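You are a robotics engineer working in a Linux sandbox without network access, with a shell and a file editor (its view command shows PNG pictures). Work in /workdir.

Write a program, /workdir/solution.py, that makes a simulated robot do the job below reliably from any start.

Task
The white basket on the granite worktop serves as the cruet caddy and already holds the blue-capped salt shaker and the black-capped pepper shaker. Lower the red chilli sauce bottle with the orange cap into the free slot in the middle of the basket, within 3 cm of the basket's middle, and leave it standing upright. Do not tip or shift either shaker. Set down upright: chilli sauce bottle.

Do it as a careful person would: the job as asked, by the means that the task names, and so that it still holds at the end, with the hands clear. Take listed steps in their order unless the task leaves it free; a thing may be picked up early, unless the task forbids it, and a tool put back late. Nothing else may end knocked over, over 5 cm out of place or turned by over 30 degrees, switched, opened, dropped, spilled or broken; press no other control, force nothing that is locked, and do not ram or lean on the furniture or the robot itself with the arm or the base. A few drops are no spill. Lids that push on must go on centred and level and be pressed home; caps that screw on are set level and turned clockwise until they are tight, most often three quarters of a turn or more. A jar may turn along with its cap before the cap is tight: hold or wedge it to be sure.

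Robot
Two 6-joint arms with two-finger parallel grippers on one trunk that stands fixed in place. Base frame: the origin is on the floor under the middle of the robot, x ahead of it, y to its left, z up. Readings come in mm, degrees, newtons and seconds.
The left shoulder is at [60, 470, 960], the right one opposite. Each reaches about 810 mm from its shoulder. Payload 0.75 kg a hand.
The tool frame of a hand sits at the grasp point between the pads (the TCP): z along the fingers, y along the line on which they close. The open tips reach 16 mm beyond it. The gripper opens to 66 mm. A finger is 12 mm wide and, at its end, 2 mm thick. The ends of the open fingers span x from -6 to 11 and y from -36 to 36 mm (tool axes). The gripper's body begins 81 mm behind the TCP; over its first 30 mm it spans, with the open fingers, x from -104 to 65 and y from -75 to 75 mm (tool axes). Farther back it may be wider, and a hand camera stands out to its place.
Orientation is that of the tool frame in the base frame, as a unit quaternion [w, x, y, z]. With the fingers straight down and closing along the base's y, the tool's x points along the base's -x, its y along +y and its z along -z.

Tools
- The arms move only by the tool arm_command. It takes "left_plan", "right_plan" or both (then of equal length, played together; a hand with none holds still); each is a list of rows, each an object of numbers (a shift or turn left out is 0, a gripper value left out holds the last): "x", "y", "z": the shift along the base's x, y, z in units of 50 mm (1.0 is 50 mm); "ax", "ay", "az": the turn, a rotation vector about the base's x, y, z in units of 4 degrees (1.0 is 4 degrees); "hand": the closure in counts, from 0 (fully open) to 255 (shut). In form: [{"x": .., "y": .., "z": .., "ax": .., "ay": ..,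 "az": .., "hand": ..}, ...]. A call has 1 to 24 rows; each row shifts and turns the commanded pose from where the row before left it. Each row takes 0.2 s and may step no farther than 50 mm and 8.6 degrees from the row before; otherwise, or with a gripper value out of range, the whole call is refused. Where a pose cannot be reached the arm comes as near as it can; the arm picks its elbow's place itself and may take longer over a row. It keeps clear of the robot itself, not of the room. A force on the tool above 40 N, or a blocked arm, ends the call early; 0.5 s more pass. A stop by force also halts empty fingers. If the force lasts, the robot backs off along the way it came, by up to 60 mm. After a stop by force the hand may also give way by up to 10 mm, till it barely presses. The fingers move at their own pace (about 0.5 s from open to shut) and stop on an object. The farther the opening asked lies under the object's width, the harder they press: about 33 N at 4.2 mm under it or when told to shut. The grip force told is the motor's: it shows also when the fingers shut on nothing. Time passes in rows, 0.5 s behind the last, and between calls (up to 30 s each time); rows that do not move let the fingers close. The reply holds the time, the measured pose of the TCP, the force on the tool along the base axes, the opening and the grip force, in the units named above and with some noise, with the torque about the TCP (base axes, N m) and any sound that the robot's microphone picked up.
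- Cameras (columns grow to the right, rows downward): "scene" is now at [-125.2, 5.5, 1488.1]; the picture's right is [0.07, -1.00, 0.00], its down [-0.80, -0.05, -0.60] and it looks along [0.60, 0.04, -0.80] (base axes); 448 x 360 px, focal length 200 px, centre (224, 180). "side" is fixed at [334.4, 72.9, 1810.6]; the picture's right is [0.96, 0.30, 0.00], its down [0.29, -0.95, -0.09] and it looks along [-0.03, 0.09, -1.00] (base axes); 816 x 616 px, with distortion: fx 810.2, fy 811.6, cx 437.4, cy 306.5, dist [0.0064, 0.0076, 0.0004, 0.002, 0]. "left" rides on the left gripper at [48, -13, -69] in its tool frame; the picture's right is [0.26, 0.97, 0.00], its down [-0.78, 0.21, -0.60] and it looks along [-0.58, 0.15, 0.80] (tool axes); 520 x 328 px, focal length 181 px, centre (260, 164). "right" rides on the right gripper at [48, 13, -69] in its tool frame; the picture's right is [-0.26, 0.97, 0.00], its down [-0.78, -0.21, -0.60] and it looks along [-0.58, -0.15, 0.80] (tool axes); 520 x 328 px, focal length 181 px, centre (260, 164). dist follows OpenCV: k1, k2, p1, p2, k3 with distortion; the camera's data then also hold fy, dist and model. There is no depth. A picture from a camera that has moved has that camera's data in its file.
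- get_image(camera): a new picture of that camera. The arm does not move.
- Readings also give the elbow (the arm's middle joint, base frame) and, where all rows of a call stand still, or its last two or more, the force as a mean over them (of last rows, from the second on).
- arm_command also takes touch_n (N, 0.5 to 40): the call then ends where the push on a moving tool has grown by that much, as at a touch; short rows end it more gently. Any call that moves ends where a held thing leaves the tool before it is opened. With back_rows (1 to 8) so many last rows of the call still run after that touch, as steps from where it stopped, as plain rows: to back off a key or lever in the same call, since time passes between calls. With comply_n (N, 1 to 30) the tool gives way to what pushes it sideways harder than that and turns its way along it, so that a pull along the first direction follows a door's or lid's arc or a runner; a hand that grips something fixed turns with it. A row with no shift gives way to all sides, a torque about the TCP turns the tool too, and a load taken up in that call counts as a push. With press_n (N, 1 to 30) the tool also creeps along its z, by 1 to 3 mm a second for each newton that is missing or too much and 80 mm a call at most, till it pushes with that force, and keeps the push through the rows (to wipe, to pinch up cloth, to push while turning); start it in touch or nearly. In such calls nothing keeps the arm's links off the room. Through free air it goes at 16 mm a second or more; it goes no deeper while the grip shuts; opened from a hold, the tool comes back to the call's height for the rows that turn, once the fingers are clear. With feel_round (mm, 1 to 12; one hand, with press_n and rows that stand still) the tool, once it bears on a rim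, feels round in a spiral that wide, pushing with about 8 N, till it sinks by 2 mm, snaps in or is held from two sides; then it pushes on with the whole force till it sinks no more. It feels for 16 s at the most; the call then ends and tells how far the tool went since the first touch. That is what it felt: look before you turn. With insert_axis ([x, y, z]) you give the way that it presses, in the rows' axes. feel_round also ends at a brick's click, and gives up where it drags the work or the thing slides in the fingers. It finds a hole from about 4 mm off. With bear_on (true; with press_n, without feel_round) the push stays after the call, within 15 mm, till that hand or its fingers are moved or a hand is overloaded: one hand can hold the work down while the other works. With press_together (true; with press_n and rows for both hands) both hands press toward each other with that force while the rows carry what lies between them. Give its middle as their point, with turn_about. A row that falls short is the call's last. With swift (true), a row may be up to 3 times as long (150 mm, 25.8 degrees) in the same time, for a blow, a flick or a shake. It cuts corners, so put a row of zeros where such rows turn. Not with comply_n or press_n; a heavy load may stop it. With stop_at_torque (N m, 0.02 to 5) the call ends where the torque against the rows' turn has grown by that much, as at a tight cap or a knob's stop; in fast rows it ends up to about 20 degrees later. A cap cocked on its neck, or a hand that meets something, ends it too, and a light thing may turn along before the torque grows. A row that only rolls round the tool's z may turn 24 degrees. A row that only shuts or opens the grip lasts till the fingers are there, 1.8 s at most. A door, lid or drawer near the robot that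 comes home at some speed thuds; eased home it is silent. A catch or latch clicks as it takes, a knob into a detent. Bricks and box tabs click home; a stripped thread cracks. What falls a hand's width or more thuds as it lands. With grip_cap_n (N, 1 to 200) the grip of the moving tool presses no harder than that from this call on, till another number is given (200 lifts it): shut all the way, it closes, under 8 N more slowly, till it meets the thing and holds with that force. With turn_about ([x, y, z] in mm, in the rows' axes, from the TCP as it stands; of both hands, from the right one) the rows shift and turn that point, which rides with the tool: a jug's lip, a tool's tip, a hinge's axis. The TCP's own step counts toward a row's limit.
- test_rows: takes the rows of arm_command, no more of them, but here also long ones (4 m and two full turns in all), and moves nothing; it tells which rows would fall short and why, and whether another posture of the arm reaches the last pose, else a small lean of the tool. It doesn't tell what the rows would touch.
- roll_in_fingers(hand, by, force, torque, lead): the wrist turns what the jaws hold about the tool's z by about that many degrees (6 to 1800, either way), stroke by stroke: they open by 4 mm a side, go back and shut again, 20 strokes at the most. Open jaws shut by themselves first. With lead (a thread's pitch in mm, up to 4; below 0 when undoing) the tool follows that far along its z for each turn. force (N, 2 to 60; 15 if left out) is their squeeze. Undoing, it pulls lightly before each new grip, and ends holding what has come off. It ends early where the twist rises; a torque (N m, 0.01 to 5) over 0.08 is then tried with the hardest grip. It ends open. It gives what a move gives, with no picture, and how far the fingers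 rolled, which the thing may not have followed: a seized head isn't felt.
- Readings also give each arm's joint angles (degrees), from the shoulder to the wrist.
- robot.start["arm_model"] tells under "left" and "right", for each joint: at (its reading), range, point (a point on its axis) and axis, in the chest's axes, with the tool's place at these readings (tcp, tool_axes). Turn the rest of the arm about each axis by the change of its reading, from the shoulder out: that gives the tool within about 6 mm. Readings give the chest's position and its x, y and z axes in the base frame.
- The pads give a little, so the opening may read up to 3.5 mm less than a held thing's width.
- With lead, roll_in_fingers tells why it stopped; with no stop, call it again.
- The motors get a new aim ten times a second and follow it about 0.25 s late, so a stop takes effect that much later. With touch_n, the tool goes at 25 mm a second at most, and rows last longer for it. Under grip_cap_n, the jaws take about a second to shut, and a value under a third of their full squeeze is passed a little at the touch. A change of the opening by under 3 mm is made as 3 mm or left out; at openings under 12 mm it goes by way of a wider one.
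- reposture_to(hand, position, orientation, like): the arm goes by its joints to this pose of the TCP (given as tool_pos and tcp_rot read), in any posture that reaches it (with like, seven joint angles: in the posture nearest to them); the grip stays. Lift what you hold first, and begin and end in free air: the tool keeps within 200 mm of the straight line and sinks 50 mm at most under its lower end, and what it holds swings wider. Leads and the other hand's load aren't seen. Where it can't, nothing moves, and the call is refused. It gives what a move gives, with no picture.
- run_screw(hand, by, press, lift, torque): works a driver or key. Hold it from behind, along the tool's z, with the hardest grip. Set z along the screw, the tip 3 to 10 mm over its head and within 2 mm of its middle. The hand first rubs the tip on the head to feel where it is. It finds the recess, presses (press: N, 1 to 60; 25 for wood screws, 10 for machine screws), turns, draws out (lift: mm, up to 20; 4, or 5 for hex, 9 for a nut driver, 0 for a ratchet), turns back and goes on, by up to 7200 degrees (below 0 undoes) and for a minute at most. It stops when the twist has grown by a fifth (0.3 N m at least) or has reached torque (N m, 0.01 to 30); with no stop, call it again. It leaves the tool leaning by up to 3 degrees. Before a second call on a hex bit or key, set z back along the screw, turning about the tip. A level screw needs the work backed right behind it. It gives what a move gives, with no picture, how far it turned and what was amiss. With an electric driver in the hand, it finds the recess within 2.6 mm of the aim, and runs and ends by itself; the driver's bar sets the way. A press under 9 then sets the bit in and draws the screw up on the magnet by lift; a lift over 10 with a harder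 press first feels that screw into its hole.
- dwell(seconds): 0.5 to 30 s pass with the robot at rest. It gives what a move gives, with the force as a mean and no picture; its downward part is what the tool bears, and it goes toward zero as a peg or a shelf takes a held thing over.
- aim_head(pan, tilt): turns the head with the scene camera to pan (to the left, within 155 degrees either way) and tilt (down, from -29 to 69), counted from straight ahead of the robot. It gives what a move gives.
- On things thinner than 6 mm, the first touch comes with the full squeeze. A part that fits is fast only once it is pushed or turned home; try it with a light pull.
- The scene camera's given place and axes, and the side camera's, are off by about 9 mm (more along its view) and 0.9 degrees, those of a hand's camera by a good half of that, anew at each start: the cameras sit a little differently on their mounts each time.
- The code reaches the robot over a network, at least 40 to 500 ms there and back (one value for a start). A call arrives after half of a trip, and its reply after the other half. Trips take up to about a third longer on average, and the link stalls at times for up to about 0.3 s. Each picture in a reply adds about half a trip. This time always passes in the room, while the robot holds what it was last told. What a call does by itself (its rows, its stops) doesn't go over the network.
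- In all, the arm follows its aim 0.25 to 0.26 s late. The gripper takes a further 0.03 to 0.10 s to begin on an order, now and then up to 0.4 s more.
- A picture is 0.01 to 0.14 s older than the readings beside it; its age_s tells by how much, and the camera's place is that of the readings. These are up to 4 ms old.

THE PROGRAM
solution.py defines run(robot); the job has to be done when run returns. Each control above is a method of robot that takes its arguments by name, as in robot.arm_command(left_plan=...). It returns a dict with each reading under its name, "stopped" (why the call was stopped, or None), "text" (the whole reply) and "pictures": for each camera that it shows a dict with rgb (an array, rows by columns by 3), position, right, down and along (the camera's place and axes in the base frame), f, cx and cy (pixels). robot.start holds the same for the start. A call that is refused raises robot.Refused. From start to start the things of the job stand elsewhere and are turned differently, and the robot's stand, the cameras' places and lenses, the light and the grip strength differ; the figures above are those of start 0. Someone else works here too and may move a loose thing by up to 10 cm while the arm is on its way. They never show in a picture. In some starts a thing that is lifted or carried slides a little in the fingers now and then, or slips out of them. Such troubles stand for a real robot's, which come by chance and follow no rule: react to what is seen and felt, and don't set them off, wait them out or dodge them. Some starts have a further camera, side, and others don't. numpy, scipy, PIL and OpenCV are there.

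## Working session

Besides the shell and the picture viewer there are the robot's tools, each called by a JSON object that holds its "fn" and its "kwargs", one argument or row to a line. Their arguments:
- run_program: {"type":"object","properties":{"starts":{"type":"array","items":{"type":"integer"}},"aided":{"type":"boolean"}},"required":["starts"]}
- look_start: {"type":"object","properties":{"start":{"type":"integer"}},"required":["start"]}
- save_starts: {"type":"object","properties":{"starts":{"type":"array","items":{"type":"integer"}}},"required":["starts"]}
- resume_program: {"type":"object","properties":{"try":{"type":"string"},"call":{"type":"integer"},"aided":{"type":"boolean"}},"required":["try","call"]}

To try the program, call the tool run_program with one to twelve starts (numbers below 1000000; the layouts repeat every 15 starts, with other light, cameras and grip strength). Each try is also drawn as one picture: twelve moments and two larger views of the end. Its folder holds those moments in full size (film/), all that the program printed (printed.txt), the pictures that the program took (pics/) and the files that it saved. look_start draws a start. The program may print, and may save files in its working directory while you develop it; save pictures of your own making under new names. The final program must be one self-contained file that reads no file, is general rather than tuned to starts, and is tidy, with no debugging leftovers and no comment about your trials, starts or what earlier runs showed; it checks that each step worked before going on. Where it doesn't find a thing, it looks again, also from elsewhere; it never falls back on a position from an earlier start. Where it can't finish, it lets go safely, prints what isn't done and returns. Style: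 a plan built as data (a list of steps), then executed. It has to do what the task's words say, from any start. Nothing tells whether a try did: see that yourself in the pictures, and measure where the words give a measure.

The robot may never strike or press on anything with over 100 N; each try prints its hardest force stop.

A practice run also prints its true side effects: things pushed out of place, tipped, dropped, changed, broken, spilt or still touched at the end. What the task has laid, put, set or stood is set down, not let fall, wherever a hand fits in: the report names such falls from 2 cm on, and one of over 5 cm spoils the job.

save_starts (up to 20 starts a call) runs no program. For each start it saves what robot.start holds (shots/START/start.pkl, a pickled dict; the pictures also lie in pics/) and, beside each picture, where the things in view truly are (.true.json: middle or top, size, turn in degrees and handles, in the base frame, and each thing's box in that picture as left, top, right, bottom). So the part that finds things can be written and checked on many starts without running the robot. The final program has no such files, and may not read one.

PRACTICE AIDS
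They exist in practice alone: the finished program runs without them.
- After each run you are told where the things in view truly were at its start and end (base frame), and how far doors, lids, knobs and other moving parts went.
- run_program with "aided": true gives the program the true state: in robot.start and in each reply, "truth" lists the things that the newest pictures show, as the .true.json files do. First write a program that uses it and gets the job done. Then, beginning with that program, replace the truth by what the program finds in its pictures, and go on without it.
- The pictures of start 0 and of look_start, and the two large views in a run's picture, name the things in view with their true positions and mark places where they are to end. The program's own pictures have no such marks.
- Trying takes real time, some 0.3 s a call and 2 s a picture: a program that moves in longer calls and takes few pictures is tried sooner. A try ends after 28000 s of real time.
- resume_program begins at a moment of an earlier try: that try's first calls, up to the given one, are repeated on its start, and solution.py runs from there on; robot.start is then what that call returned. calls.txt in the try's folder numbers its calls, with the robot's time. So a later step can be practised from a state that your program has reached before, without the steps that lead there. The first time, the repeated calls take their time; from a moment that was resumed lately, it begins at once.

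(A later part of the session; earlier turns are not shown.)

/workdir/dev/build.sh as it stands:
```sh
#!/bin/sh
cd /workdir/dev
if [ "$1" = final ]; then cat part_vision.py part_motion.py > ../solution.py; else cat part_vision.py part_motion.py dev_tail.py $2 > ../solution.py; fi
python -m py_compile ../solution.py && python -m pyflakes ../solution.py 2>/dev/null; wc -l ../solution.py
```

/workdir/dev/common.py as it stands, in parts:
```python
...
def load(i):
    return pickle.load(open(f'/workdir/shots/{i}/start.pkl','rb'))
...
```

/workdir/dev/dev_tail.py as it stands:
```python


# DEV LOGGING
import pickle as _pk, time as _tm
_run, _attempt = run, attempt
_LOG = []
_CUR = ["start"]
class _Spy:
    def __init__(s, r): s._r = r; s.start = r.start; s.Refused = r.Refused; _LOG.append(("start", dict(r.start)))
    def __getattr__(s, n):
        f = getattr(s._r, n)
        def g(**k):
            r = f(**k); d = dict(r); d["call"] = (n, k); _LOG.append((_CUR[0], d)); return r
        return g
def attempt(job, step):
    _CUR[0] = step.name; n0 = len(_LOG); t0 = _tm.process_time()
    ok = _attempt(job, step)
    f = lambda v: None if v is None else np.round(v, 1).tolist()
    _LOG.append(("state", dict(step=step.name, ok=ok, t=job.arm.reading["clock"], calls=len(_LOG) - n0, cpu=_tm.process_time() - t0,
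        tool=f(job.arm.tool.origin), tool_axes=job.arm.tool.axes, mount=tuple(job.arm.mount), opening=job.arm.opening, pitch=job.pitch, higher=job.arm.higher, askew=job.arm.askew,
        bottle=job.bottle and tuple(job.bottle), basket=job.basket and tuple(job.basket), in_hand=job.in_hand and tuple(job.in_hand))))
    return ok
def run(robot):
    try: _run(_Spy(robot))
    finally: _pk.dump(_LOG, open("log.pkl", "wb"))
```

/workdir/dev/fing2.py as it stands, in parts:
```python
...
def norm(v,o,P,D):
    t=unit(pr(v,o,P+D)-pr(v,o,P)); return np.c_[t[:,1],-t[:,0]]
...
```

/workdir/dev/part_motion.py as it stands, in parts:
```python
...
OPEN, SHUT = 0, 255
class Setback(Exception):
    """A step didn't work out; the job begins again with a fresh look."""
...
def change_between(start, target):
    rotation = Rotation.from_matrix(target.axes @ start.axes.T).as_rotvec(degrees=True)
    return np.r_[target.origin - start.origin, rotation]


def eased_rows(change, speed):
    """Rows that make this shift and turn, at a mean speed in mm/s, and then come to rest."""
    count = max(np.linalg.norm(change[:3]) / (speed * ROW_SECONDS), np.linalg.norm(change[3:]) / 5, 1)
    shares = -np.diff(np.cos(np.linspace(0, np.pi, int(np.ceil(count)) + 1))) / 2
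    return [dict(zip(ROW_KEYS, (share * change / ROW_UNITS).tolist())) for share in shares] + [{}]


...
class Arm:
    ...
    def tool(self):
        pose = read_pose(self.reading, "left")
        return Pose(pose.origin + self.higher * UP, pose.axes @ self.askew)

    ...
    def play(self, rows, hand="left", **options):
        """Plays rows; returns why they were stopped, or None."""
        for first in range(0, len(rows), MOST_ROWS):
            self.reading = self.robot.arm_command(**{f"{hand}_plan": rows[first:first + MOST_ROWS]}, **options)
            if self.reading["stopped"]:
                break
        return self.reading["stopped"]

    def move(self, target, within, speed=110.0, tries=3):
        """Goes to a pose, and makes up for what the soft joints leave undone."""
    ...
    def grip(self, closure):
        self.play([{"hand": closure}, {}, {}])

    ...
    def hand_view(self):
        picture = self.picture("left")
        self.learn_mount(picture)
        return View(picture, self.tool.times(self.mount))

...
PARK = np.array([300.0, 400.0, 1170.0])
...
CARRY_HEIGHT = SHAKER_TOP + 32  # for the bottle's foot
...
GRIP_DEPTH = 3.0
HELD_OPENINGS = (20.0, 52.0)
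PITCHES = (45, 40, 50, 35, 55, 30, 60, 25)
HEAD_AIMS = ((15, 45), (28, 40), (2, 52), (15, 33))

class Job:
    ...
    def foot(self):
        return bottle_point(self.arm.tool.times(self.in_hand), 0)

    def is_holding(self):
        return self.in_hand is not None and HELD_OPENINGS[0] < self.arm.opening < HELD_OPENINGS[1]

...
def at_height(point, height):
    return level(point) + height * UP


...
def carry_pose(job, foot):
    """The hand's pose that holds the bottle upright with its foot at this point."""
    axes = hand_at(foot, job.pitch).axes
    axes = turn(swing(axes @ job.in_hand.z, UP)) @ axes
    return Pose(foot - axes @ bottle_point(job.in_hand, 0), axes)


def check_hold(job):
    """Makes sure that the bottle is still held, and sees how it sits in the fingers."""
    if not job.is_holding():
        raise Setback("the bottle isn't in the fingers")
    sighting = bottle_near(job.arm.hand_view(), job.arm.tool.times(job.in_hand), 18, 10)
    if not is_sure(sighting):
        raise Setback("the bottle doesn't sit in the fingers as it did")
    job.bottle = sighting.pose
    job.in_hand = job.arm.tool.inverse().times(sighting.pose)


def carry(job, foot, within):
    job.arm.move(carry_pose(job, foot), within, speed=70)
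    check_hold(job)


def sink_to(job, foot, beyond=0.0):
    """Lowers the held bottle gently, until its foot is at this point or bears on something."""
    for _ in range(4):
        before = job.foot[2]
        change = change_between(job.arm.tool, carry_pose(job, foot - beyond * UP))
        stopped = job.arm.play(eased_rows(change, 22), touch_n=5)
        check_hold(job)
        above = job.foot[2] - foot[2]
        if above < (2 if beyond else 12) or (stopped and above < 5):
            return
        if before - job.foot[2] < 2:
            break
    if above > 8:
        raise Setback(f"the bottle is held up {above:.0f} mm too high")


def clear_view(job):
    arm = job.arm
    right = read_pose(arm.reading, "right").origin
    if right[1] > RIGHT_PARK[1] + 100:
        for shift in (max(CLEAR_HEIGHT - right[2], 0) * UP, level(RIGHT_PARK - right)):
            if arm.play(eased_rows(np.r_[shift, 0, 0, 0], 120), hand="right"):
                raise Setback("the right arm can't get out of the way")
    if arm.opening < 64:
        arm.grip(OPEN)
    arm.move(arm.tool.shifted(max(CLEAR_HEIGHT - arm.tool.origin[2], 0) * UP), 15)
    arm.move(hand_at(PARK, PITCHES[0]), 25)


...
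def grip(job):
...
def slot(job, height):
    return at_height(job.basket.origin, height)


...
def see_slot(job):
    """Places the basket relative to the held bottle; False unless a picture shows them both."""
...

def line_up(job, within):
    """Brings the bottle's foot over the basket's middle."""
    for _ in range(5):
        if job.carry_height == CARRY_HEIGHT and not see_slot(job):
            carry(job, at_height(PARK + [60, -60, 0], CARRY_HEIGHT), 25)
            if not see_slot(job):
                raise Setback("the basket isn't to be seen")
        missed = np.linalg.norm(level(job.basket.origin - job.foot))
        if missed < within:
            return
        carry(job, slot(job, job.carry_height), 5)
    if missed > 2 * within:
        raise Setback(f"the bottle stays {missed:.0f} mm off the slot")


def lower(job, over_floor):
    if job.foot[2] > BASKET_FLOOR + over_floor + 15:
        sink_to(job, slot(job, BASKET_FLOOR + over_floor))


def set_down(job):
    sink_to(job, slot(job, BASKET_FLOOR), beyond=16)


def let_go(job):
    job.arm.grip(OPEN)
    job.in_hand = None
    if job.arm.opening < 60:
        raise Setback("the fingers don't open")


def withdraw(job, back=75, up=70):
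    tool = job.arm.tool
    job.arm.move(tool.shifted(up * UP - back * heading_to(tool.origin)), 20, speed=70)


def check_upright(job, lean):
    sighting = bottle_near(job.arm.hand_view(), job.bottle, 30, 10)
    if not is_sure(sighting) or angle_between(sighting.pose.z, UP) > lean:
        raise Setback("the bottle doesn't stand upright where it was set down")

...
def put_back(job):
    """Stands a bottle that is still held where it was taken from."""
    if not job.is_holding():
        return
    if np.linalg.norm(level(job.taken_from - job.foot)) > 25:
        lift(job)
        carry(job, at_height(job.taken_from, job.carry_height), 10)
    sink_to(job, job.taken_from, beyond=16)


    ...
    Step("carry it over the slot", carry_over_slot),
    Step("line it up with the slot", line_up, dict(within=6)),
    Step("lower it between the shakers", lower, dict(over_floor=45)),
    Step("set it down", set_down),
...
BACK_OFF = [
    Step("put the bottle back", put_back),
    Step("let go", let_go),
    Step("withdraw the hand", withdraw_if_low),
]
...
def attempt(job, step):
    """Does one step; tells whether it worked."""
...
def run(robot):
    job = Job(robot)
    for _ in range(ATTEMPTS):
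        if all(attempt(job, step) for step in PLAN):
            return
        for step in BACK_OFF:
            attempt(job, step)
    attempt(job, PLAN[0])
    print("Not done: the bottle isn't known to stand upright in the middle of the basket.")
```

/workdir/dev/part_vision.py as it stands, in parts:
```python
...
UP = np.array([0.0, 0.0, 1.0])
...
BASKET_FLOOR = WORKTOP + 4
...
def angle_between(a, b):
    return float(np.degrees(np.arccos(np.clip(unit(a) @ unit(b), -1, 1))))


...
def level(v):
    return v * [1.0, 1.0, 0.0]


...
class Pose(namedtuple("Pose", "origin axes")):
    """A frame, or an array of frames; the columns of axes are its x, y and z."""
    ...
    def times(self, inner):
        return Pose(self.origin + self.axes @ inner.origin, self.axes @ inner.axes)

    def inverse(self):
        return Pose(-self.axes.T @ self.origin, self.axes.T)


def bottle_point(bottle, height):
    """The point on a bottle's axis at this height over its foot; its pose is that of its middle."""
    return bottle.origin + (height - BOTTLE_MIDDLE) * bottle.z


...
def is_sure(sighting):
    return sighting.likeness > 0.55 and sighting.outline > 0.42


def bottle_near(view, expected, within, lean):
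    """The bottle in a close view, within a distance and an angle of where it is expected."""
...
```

```bash
cd /workdir/dev; cat > show2.py <<'E'
import pickle, sys, numpy as np
sys.path.insert(0,'/workdir/dev')
from part_vision import *
np.set_printoptions(precision=1,suppress=True,linewidth=200)
verbose='-v' in sys.argv
for d in [a for a in sys.argv[1:] if a[0]!='-']:
    L=pickle.load(open(f'/workdir/runs/{d}/log.pkl','rb')); print('=====',d)
    for t,r in L:
        if t=='state':
            ih=r['in_hand'] and Pose(*r['in_hand']); b=r['bottle'] and Pose(*r['bottle'])
            print(f"{r['step'][:26]:26s} {'ok ' if r['ok'] else 'BAD'} t {r['t']:5.1f} n {r['calls']:2d} op {r['opening']:4.1f}", 'foot',b and bottle_point(b,0),'lean',b and round(angle_between(b.z,UP),1),'bask',r['basket'] and r['basket'][0][:2],'inh',ih and bottle_point(ih,153))
        elif 'call' in r and r['call'][0]=='arm_command' and (verbose or r['stopped']):
            k=r['call'][1]; rows=k.get('left_plan') or k.get('right_plan')
            dsum=np.array([sum(x.get(a,0) for x in rows) for a in 'xyz'])*50
            print('      rows',len(rows),dsum,'touch' if 'touch_n' in k else '','t',r['clock'],'->',r['left_tool_pos'],'F',r['left_wrist_force'],(r['stopped'] or '')[:60])
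E
python show2.py -v 005_start100 | head -48; python show2.py -v 005_start103 | sed -n '22,75p'
```

```text
===== 005_start100
      rows 4 [ 0.   0.  50.9]  t 1.2 -> [394.8, 351.0, 1112.7] F [2.6, -0.6, 1.5] 
      rows 17 [  41.  -373.4    0. ]  t 5.5 -> [394.7, 350.8, 1112.6] F [2.0, -0.4, 1.1] 
      rows 2 [ 0.   0.  17.4]  t 6.8 -> [392.5, 350.9, 1133.1] F [-13.5, 4.8, -10.7] 
      rows 11 [-92.5  49.1  36.9]  t 9.8 -> [303.4, 399.0, 1167.1] F [6.2, -5.3, 9.7] 
clear the view             ok  t   9.8 n  4 op 66.0 foot None lean None bask None inh None
find the bottle and the ba ok  t  11.3 n  3 op 66.0 foot [356.9 180.3 880. ] lean 0.0 bask [500.6 138.2] inh None
      rows 10 [  -2.2 -164.4  -65.9]  t 15.4 -> [297.8, 236.7, 1108.1] F [0.1, 1.9, 6.4] 
look at the bottle         ok  t  15.4 n  2 op 66.0 foot [357.5 179.6 880. ] lean 0.0 bask [500.6 138.2] inh None
      rows 8 [ 29.7 -27.8 -45.5]  t 18.6 -> [327.3, 209.1, 1058.7] F [-2.7, 4.7, 2.7] 
come close to it           ok  t  18.6 n  2 op 66.0 foot [353.5 183.7 880. ] lean 0.0 bask [500.6 138.2] inh None
      rows 6 [ 27.7 -26.9 -22.2]  t 21.3 -> [353.7, 182.8, 1033.5] F [-7.6, 7.4, -1.8] 
      rows 2 [ 1.3 -0.6  3. ]  t 22.5 -> [354.6, 181.8, 1035.2] F [-6.0, 3.3, -1.0] 
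put the fingers round its  ok  t  22.5 n  3 op 66.0 foot [355.5 183.4 880. ] lean 0.0 bask [500.6 138.2] inh None
      rows 3 [0 0 0]  t 24.8 -> [355.2, 181.5, 1035.8] F [-4.3, 1.0, 1.2] 
grip it                    ok  t  24.8 n  2 op 31.9 foot [355.6 181.4 880.2] lean 0.5 bask [499.2 141.3] inh [-0.3 -0.1 -1.6]
      rows 11 [  1.1  -0.7 135.8]  t 28.5 -> [359.5, 178.2, 1163.1] F [-3.7, 3.2, -12.0] 
lift it                    ok  t  28.5 n  2 op 31.8 foot [ 357.2  180.5 1007.4] lean 0.8 bask [499.2 141.3] inh [-0.1 -0.1 -1.7]
      rows 12 [140.6 -37.5   8.6]  t 32.4 -> [498.8, 139.9, 1174.5] F [-15.7, 12.1, -14.6] 
carry it over the slot     ok  t  32.4 n  2 op 31.8 foot [ 499.5  139.5 1018.8] lean 0.8 bask [499.2 141.3] inh [-0.  -0.1 -1.8]
line it up with the slot   ok  t  34.2 n  2 op 31.7 foot [ 499.5  139.5 1018.8] lean 0.8 bask [495.4 142.2] inh [-0.  -0.1 -1.8]
      rows 22 [ -2.6   1.6 -90.3] touch t 36.5 -> [499.2, 140.1, 1173.1] F [-10.8, 7.4, -11.1] stopped in row 4 (left hand): the force on the tool changed 
lower it between the shake BAD t  36.5 n  2 op 31.7 foot [ 499.2  140.3 1017.4] lean 0.4 bask [495.4 142.2] inh [ 0.  -0.1 -1.8]
      rows 12 [-142.8   42.4   -1.4]  t 40.9 -> [361.6, 180.1, 1167.7] F [11.4, -8.5, 4.7] 
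      rows 24 [  -4.3    2.1 -118.5] touch t 43.2 -> [360.3, 180.4, 1164.7] F [-3.4, 1.7, -6.7] stopped in row 4 (left hand): the force on the tool changed 
      rows 24 [  -3.3    1.9 -119.9] touch t 45.6 -> [360.0, 180.4, 1162.9] F [-5.1, 1.6, -6.2] stopped in row 5 (left hand): the force on the tool changed 
put the bottle back        BAD t  45.6 n  7 op 31.7 foot [ 355.3  184.  1007.2] lean 1.8 bask [495.4 142.2] inh [-0.1 -0.1 -1.6]
      rows 3 [0 0 0]  t 47.9 -> [360.8, 179.7, 1164.1] F [2.8, -3.2, 4.8] 
let go                     ok  t  47.9 n  1 op 65.7 foot [ 355.3  184.  1007.2] lean 1.8 bask [495.4 142.2] inh None
withdraw the hand          ok  t  47.9 n  0 op 65.7 foot [ 355.3  184.  1007.2] lean 1.8 bask [495.4 142.2] inh None
      rows 12 [-60.8 220.3   9.9]  t 51.2 -> [302.1, 399.7, 1178.5] F [7.7, -1.1, 7.4] 
clear the view             ok  t  51.2 n  1 op 65.7 foot [ 355.3  184.  1007.2] lean 1.8 bask [495.4 142.2] inh None
find the bottle and the ba BAD t  59.0 n  9 op 65.7 foot [ 355.3  184.  1007.2] lean 1.8 bask [495.4 142.2] inh None
put the bottle back        ok  t  59.0 n  0 op 65.7 foot [ 355.3  184.  1007.2] lean 1.8 bask [495.4 142.2] inh None
      rows 3 [0 0 0]  t 62.1 -> [301.0, 399.8, 1177.4] F [5.5, 0.0, 2.9] 
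let go                     ok  t  62.1 n  1 op 65.7 foot [ 355.3  184.  1007.2] lean 1.8 bask [495.4 142.2] inh None
withdraw the hand          ok  t  62.1 n  0 op 65.7 foot [ 355.3  184.  1007.2] lean 1.8 bask [495.4 142.2] inh None
clear the view             ok  t  62.1 n  0 op 65.7 foot [ 355.3  184.  1007.2] lean 1.8 bask [495.4 142.2] inh None
find the bottle and the ba BAD t  70.3 n  9 op 65.7 foot [ 355.3  184.  1007.2] lean 1.8 bask [495.4 142.2] inh None
put the bottle back        ok  t  70.3 n  0 op 65.7 foot [ 355.3  184.  1007.2] lean 1.8 bask [495.4 142.2] inh None
      rows 3 [0 0 0]  t 73.3 -> [300.2, 400.0, 1177.4] F [3.6, -0.1, 1.1] 
let go                     ok  t  73.3 n  1 op 65.7 foot [ 355.3  184.  1007.2] lean 1.8 bask [495.4 142.2] inh None
withdraw the hand          ok  t  73.3 n  0 op 65.7 foot [ 355.3  184.  1007.2] lean 1.8 bask [495.4 142.2] inh None
clear the view             ok  t  73.3 n  0 op 65.7 foot [ 355.3  184.  1007.2] lean 1.8 bask [495.4 142.2] inh None
find the bottle and the ba BAD t  81.4 n  9 op 65.7 foot [ 355.3  184.  1007.2] lean 1.8 bask [495.4 142.2] inh None
put the bottle back        ok  t  81.4 n  0 op 65.7 foot [ 355.3  184.  1007.2] lean 1.8 bask [495.4 142.2] inh None
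      rows 3 [0 0 0]  t 84.5 -> [299.8, 400.1, 1177.7] F [3.0, 0.1, 0.7] 
let go                     ok  t  84.5 n  1 op 65.7 foot [ 355.3  184.  1007.2] lean 1.8 bask [495.4 142.2] inh None
      rows 3 [  4.3  -5.4 -14.5]  t 34.2 -> [508.4, 203.0, 1182.3] F [-14.3, 9.2, -14.9] 
carry it over the slot     ok  t  34.2 n  3 op 27.8 foot [ 501.6  206.  1016.1] lean 0.6 bask [502.9 203.9] inh [ 5.1 -0.3 -3.3]
      rows 3 [-19.3 -14.4  -0.4]  t 37.8 -> [496.8, 184.7, 1168.4] F [17.6, -10.6, 7.8] 
      rows 3 [-7.6  3.7 13.9]  t 39.1 -> [489.1, 187.6, 1183.3] F [17.2, -10.4, 8.6] 
line it up with the slot   ok  t  40.9 n  7 op 27.5 foot [ 483.4  190.8 1016.9] lean 0.4 bask [487.5 191. ] inh [ 4.9 -0.2 -3. ]
      rows 21 [  3.6   0.4 -87.8] touch t 42.8 -> [488.8, 187.9, 1180.8] F [-2.8, 2.1, -5.8] stopped in row 3 (left hand): the force on the tool changed 
      rows 21 [  3.4   0.3 -85.3] touch t 44.7 -> [488.9, 187.8, 1178.6] F [-0.5, 0.3, -2.8] stopped in row 4 (left hand): the force on the tool changed 
      rows 20 [  3.5   0.4 -83.1] touch t 46.4 -> [488.9, 187.8, 1178.2] F [4.3, -3.0, 5.8] stopped in row 3 (left hand): the force on the tool changed 
lower it between the shake BAD t  46.4 n  6 op 27.5 foot [ 480.9  192.2 1011.8] lean 1.4 bask [487.5 191. ] inh [ 4.9 -0.3 -2.8]
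      rows 10 [-101.9  -68.9    4.3]  t 50.1 -> [391.8, 114.3, 1171.1] F [12.4, -9.8, 5.1] 
      rows 2 [-4.8  4.6 11.4]  t 51.3 -> [385.8, 118.2, 1181.6] F [11.6, -13.1, 6.5] 
      rows 24 [   1.     0.6 -117.1] touch t 53.4 -> [384.9, 119.2, 1177.8] F [-7.8, 8.2, -12.1] stopped in row 5 (left hand): the force on the tool changed 
      rows 24 [   1.8   -0.2 -118.1] touch t 55.6 -> [385.5, 118.7, 1176.9] F [1.0, -1.3, -0.5] stopped in row 5 (left hand): the force on the tool changed 
put the bottle back        BAD t  55.6 n  8 op 27.5 foot [ 381.4  122.4 1010.5] lean 0.1 bask [487.5 191. ] inh [ 5.  -0.3 -3. ]
      rows 3 [0 0 0]  t 57.6 -> [386.1, 118.3, 1177.7] F [4.1, -2.4, 3.5] 
let go                     ok  t  57.6 n  1 op 65.6 foot [ 381.4  122.4 1010.5] lean 0.1 bask [487.5 191. ] inh None
withdraw the hand          ok  t  57.6 n  0 op 65.6 foot [ 381.4  122.4 1010.5] lean 0.1 bask [487.5 191. ] inh None
      rows 15 [-86.1 281.7   4.4]  t 61.4 -> [301.1, 400.9, 1189.2] F [6.3, -4.4, 8.0] 
clear the view             ok  t  61.4 n  1 op 65.6 foot [ 381.4  122.4 1010.5] lean 0.1 bask [487.5 191. ] inh None
find the bottle and the ba ok  t  62.6 n  3 op 65.6 foot [398.2 129.8 880. ] lean 0.1 bask [517.5 208.3] inh None
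      rows 12 [  42.5 -216.1  -75.9]  t 66.7 -> [339.0, 187.9, 1110.4] F [-7.7, 6.0, -6.4] 
look at the bottle         ok  t  66.7 n  2 op 65.6 foot [383.1 124.3 880. ] lean 0.0 bask [517.5 208.3] inh None
      rows 7 [ 15.5 -33.  -41.8]  t 69.2 -> [355.6, 155.1, 1074.0] F [-0.1, 0.5, 7.0] 
come close to it           ok  t  69.2 n  2 op 65.6 foot [383.3 125.2 880. ] lean 0.0 bask [517.5 208.3] inh None
      rows 7 [ 29.2 -31.4 -29.8]  t 71.8 -> [383.0, 125.0, 1038.0] F [-8.3, 9.1, -1.6] 
      rows 2 [ 1.8 -1.3  6.2]  t 73.0 -> [386.4, 122.3, 1045.0] F [-7.0, 7.5, -2.4] 
put the fingers round its  ok  t  73.0 n  3 op 65.6 foot [383.7 124.1 880. ] lean 0.0 bask [517.5 208.3] inh None
      rows 3 [0 0 0]  t 75.0 -> [386.4, 121.8, 1045.3] F [-5.7, 7.1, -0.7] 
grip it                    ok  t  75.0 n  2 op 28.9 foot [384.2 123.3 880.3] lean 0.5 bask [502.9 202.7] inh [ 2.8  0.  -2.5]
      rows 11 [  0.3  -1.3 135.7]  t 78.4 -> [389.2, 117.3, 1170.1] F [-5.0, 7.6, -12.0] 
      rows 2 [-2.5  3.2 10.9]  t 79.6 -> [388.3, 118.3, 1176.8] F [-2.9, 4.9, -11.5] 
lift it                    ok  t  79.6 n  3 op 28.6 foot [ 387.6  121.5 1012.2] lean 1.3 bask [502.9 202.7] inh [ 3.8 -0.4 -3.9]
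      rows 12 [119.5  81.9   3.7]  t 83.2 -> [503.8, 202.6, 1190.0] F [-15.3, 8.3, -15.1] 
carry it over the slot     ok  t  83.2 n  2 op 28.6 foot [ 498.8  204.6 1025. ] lean 0.5 bask [502.9 202.7] inh [ 3.3 -0.1 -3. ]
      rows 3 [-15.8 -14.3  -9.4]  t 86.9 -> [495.2, 186.2, 1170.2] F [14.7, -9.4, 6.8] 
      rows 2 [-7.   2.2 10.8]  t 88.0 -> [490.1, 187.0, 1177.4] F [17.7, -9.0, 8.5] 
line it up with the slot   ok  t  89.8 n  7 op 28.6 foot [ 486.7  190.  1012.6] lean 0.5 bask [487.6 190.9] inh [ 3.7 -0.4 -3.7]
      rows 21 [  2.2   1.4 -83.7] touch t 95.6 -> [487.0, 189.3, 1095.2] F [14.6, -9.5, 2.9] 
lower it between the shake ok  t  95.6 n  2 op 28.6 foot [481.8 191.8 930.1] lean 0.7 bask [487.6 190.9] inh [ 3.1 -0.1 -2.6]
      rows 16 [  4.   -0.6 -62. ] touch t 99.8 -> [484.8, 191.6, 1054.9] F [-6.5, 4.8, -5.7] stopped in row 13 (left hand): the force on the tool changed
      rows 7 [  7.4  -3.3 -22.2] touch t 101.9 -> [485.8, 191.0, 1049.2] F [-5.0, 2.9, -6.3] stopped in row 4 (left hand): the force on the tool changed 
set it down                ok  t 101.9 n  4 op 28.6 foot [485.7 191.1 884.3] lean 2.0 bask [487.6 190.9] inh [ 4.  -0.4 -3.7]
      rows 3 [0 0 0]  t 104.0 -> [485.8, 191.5, 1051.1] F [-6.9, 3.6, -6.4] 
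let go                     ok  t 104.0 n  1 op 65.6 foot [485.7 191.1 884.3] lean 2.0 bask [487.6 190.9] inh None
      rows 9 [-62.8  41.1  70. ]  t 106.5 -> [428.9, 228.3, 1120.1] F [9.9, -7.8, 2.4] 
withdraw the hand          ok  t 106.5 n  1 op 65.6 foot [485.7 191.1 884.3] lean 2.0 bask [487.6 190.9] inh None
check that it stands uprig ok  t 106.5 n  1 op 65.6 foot [485.7 191.1 884.3] lean 2.0 bask [487.6 190.9] inh None
      rows 2 [ 0.   0.  21.7]  t 108.1 -> [427.9, 229.1, 1137.0] F [-0.1, -0.3, -9.2] 
      rows 11 [-127.9  170.9   44.8]  t 111.1 -> [300.0, 402.8, 1197.8] F [7.4, -3.6, 8.1] 
take the hand clear        ok  t 111.1 n  2 op 65.6 foot [485.7 191.1 884.3] lean 2.0 bask [487.6 190.9] inh None
check that it stands in th ok  t 112.3 n  2 op 65.6 foot [485.7 191.1 884.3] lean 2.0 bask [487.6 190.9] inh None
```

```bash
cd /workdir/dev; python show2.py 005_start102 | grep -E "grip it|lift it|carry it|line it|left the" | cut -c1-170 | head -34
python - <<'E'
s=open('part_motion.py').read()
a=s.index('def check_hold'); b=s.index('def clear_view')
s=s[:a]+'''def check_hold(job):
    """Makes sure that the bottle is still held, and sees how it sits in the fingers."""
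    if not job.is_holding():
        raise Setback("the bottle isn't in the fingers")
    view = job.arm.hand_view()
    job.bottle = job.arm.tool.times(job.in_hand)
    for search, lean in ((15, 10), (30, 25)):
        sighting = bottle_near(view, job.bottle, search, lean)
        if is_sure(sighting):
            job.bottle = sighting.pose
            job.in_hand = job.arm.tool.inverse().times(sighting.pose)
            return


def carry(job, foot, within, speed=70):
    job.arm.move(carry_pose(job, foot), within, speed)
    check_hold(job)


def stand_at(job, foot):
    """Lowers the held bottle, slowly at the end, until it is at this floor and sinks no more.

    Friction in the joints swamps the force reading, so the height tells when it is down.
    """
    if job.foot[2] > foot[2] + 60:
        carry(job, foot + 45 * UP, 15, speed=45)
    unanswered = 0.0
    while unanswered < 45:
        before = job.foot[2]
        change = change_between(job.arm.tool, carry_pose(job, foot - 6 * UP))
        change[2] = np.clip(change[2], -30, -6)
        job.arm.play(eased_rows(change, 20))
        check_hold(job)
        sunk = before - job.foot[2]
        unanswered += -change[2] - sunk
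        if job.foot[2] < foot[2] + 5 and sunk < 2 or job.foot[2] < foot[2] - 10:
            return
    if job.foot[2] > foot[2] + SUPPORTED:
        raise Setback(f"the bottle is held up {job.foot[2] - foot[2]:.0f} mm too high")


'''+s[b:]
s=s.replace('''HELD_OPENINGS = (20.0, 52.0)
''','''HELD_OPENINGS = (20.0, 52.0)
SUPPORTED = 10.0  # a foot that seems no higher than this over the floor may be let go
''')
a=s.index('def line_up'); b=s.index('def withdraw(')
s=s[:a]+'''def line_up(job, within):
    """Brings the bottle's foot over the basket's middle."""
    if job.carry_height < CARRY_HEIGHT:
        return
    for _ in range(5):
        if not see_slot(job):
            carry(job, at_height(PARK + [60, -60, 0], CARRY_HEIGHT), 25)
            if not see_slot(job):
                raise Setback("the basket isn't to be seen")
        missed = np.linalg.norm(level(job.basket.origin - job.foot))
        if missed < within:
            return
        carry(job, slot(job, CARRY_HEIGHT), 8)
    if missed > 2 * within:
        raise Setback(f"the bottle stays {missed:.0f} mm off the slot")


def lower(job, over_floor, within):
    """Lowers the bottle into the slot, and sees once more where the middle lies."""
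    if job.foot[2] > BASKET_FLOOR + over_floor + 15:
        carry(job, slot(job, BASKET_FLOOR + over_floor), 15, speed=45)
    see_slot(job)
    missed = np.linalg.norm(level(job.basket.origin - job.foot))
    if missed > within:
        raise Setback(f"the bottle hangs {missed:.0f} mm off the middle")


def set_down(job):
    stand_at(job, slot(job, BASKET_FLOOR))


def let_go(job):
    if job.is_holding() and job.foot[2] > BASKET_FLOOR + SUPPORTED:
        raise Setback("the bottle would fall")
    if job.arm.opening < 64:
        job.arm.grip(OPEN)
    job.in_hand = None
    if job.arm.opening < 60:
        raise Setback("the fingers don't open")


'''+s[b:]
s=s.replace("    sink_to(job, job.taken_from, beyond=16)","    stand_at(job, job.taken_from)")
s=s.replace('''    if arm.opening < 64:
        arm.grip(OPEN)
    arm.move(arm.tool.shifted''','''    let_go(job)
    arm.move(arm.tool.shifted''')
s=s.replace("line_up, dict(within=6)","line_up, dict(within=9)").replace("lower, dict(over_floor=45)","lower, dict(over_floor=50, within=22)")
s=s.replace('''        for step in BACK_OFF:
            attempt(job, step)
''','''        all(attempt(job, step) for step in BACK_OFF)
''')
open('part_motion.py','w').write(s)
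E
./build.sh
```

```text
grip it                    ok  t  18.0 n  2 op 27.5 foot [283.6 238.4 880. ] lean 4.3 bask [541.6 240.8] inh [3.  0.7 0.2]
lift it                    ok  t  22.9 n  3 op 27.5 foot [ 290.1  235.2 1017.9] lean 3.8 bask [541.6 240.8] inh [ 4.6 -0.1 -2.6]
carry it over the slot     ok  t  28.1 n  2 op 27.5 foot [ 541.5  241.  1021.5] lean 0.8 bask [541.6 240.8] inh [ 4.3  0.  -2.3]
line it up with the slot   ok  t  29.8 n  2 op 27.5 foot [ 541.5  241.  1021.5] lean 0.8 bask [536.6 239.7] inh [ 4.3  0.  -2.3]
grip it                    ok  t  67.3 n  2 op 27.9 foot [284.5 238.1 879.8] lean 1.3 bask [542.  240.9] inh [ 3.5  0.2 -2.1]
lift it                    ok  t  70.7 n  2 op 27.3 foot [ 284.5  235.9 1011.7] lean 1.0 bask [542.  240.9] inh [ 4.7  0.3 -3.5]
carry it over the slot     ok  t  75.9 n  2 op 27.3 foot [ 541.2  239.  1014.5] lean 1.1 bask [542.  240.9] inh [ 5.3  0.  -3.6]
line it up with the slot   ok  t  77.7 n  2 op 27.3 foot [ 541.2  239.  1014.5] lean 1.1 bask [536.3 239.7] inh [ 5.3  0.  -3.6]
grip it                    ok  t 122.3 n  2 op 28.3 foot [281.2 242.2 880.1] lean 1.4 bask [541.5 241. ] inh [ 3.   0.2 -1.7]
lift it                    ok  t 125.8 n  2 op 27.3 foot [ 280.4  239.4 1008.4] lean 1.0 bask [541.5 241. ] inh [ 4.6  0.1 -2.9]
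carry it over the slot     ok  t 131.1 n  2 op 27.3 foot [ 542.4  238.9 1017. ] lean 1.0 bask [541.5 241. ] inh [ 5.1  0.  -3. ]
line it up with the slot   ok  t 138.5 n  9 op 27.3 foot [ 540.8  241.2 1015.4] lean 0.6 bask [538.5 240.3] inh [ 5.1 -0.  -3. ]
grip it                    ok  t 185.9 n  2 op 29.0 foot [278.9 244.1 880.2] lean 1.4 bask [542.4 240.5] inh [ 1.6  0.3 -1.2]
lift it                    ok  t 189.4 n  2 op 29.0 foot [ 279.9  242.5 1012.5] lean 0.2 bask [542.4 240.5] inh [ 1.8  0.3 -1.2]
carry it over the slot     ok  t 194.7 n  2 op 29.0 foot [ 544.3  240.1 1012.3] lean 1.0 bask [542.4 240.5] inh [ 2.3 -0.1 -2.4]
line it up with the slot   ok  t 199.9 n  6 op 29.0 foot [ 539.5  242.2 1012.1] lean 0.2 bask [537.1 240.2] inh [ 2.4 -0.  -2.3]
grip it                    ok  t 238.5 n  2 op 30.4 foot [277.5 244.9 880.2] lean 0.5 bask [541.8 240.9] inh [ 0.5  0.2 -3.3]
lift it                    ok  t 242.0 n  2 op 27.1 foot [ 276.8  244.  1010.1] lean 1.2 bask [541.8 240.9] inh [ 5.7 -0.  -3.7]
carry it over the slot     ok  t 247.4 n  2 op 27.1 foot [ 538.9  238.  1010.7] lean 0.7 bask [541.8 240.9] inh [ 6.2 -0.1 -4.1]
line it up with the slot   ok  t 249.2 n  2 op 27.1 foot [ 538.9  238.  1010.7] lean 0.7 bask [535.3 240.1] inh [ 6.2 -0.1 -4.1]
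grip it                    ok  t 290.3 n  2 op 29.0 foot [270.8 248.2 880.4] lean 1.7 bask [542.8 240.7] inh [ 1.6  0.4 -0.7]
lift it                    ok  t 293.7 n  2 op 28.8 foot [ 274.6  247.2 1010.4] lean 0.9 bask [542.8 240.7] inh [ 2.5  0.2 -1. ]
carry it over the slot     ok  t 299.2 n  2 op 28.8 foot [ 543.1  237.8 1011.8] lean 0.9 bask [542.8 240.7] inh [ 3.  -0.1 -2.3]
line it up with the slot   ok  t 304.4 n  6 op 28.8 foot [ 538.6  239.4 1016.1] lean 0.1 bask [537.  239.4] inh [ 2.9 -0.1 -2.2]
grip it                    ok  t 345.5 n  2 op 30.7 foot [269.7 252.  880.1] lean 0.3 bask [542.1 240.8] inh [ 0.1 -0.  -3.7]
lift it                    ok  t 349.0 n  2 op 27.1 foot [ 268.8  250.9 1011.2] lean 0.7 bask [542.1 240.8] inh [ 5.2  0.2 -4. ]
carry it over the slot     ok  t 354.6 n  2 op 27.1 foot [ 542.1  237.8 1010.4] lean 0.4 bask [542.1 240.8] inh [ 5.6 -0.1 -4.1]
line it up with the slot   ok  t 360.9 n  7 op 27.1 foot [ 534.9  241.1 1012.1] lean 1.4 bask [535.5 239.8] inh [ 5.4  0.  -4. ]
grip it                    ok  t 405.0 n  2 op 31.7 foot [264.3 253.4 880.2] lean 0.5 bask [542.2 240.7] inh [-1.2 -0.  -4.2]
lift it                    ok  t 408.5 n  2 op 26.5 foot [ 260.6  251.6 1006. ] lean 1.8 bask [542.2 240.7] inh [ 6.6  0.2 -3.5]
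carry it over the slot     ok  t 414.1 n  2 op 26.5 foot [ 545.2  238.6 1011.5] lean 1.1 bask [542.2 240.7] inh [ 7.2 -0.1 -3.7]
line it up with the slot   ok  t 420.5 n  7 op 26.5 foot [ 533.9  239.6 1013.8] lean 1.5 bask [536.  239.7] inh [ 6.7  0.1 -3.4]
914 ../solution.py
```

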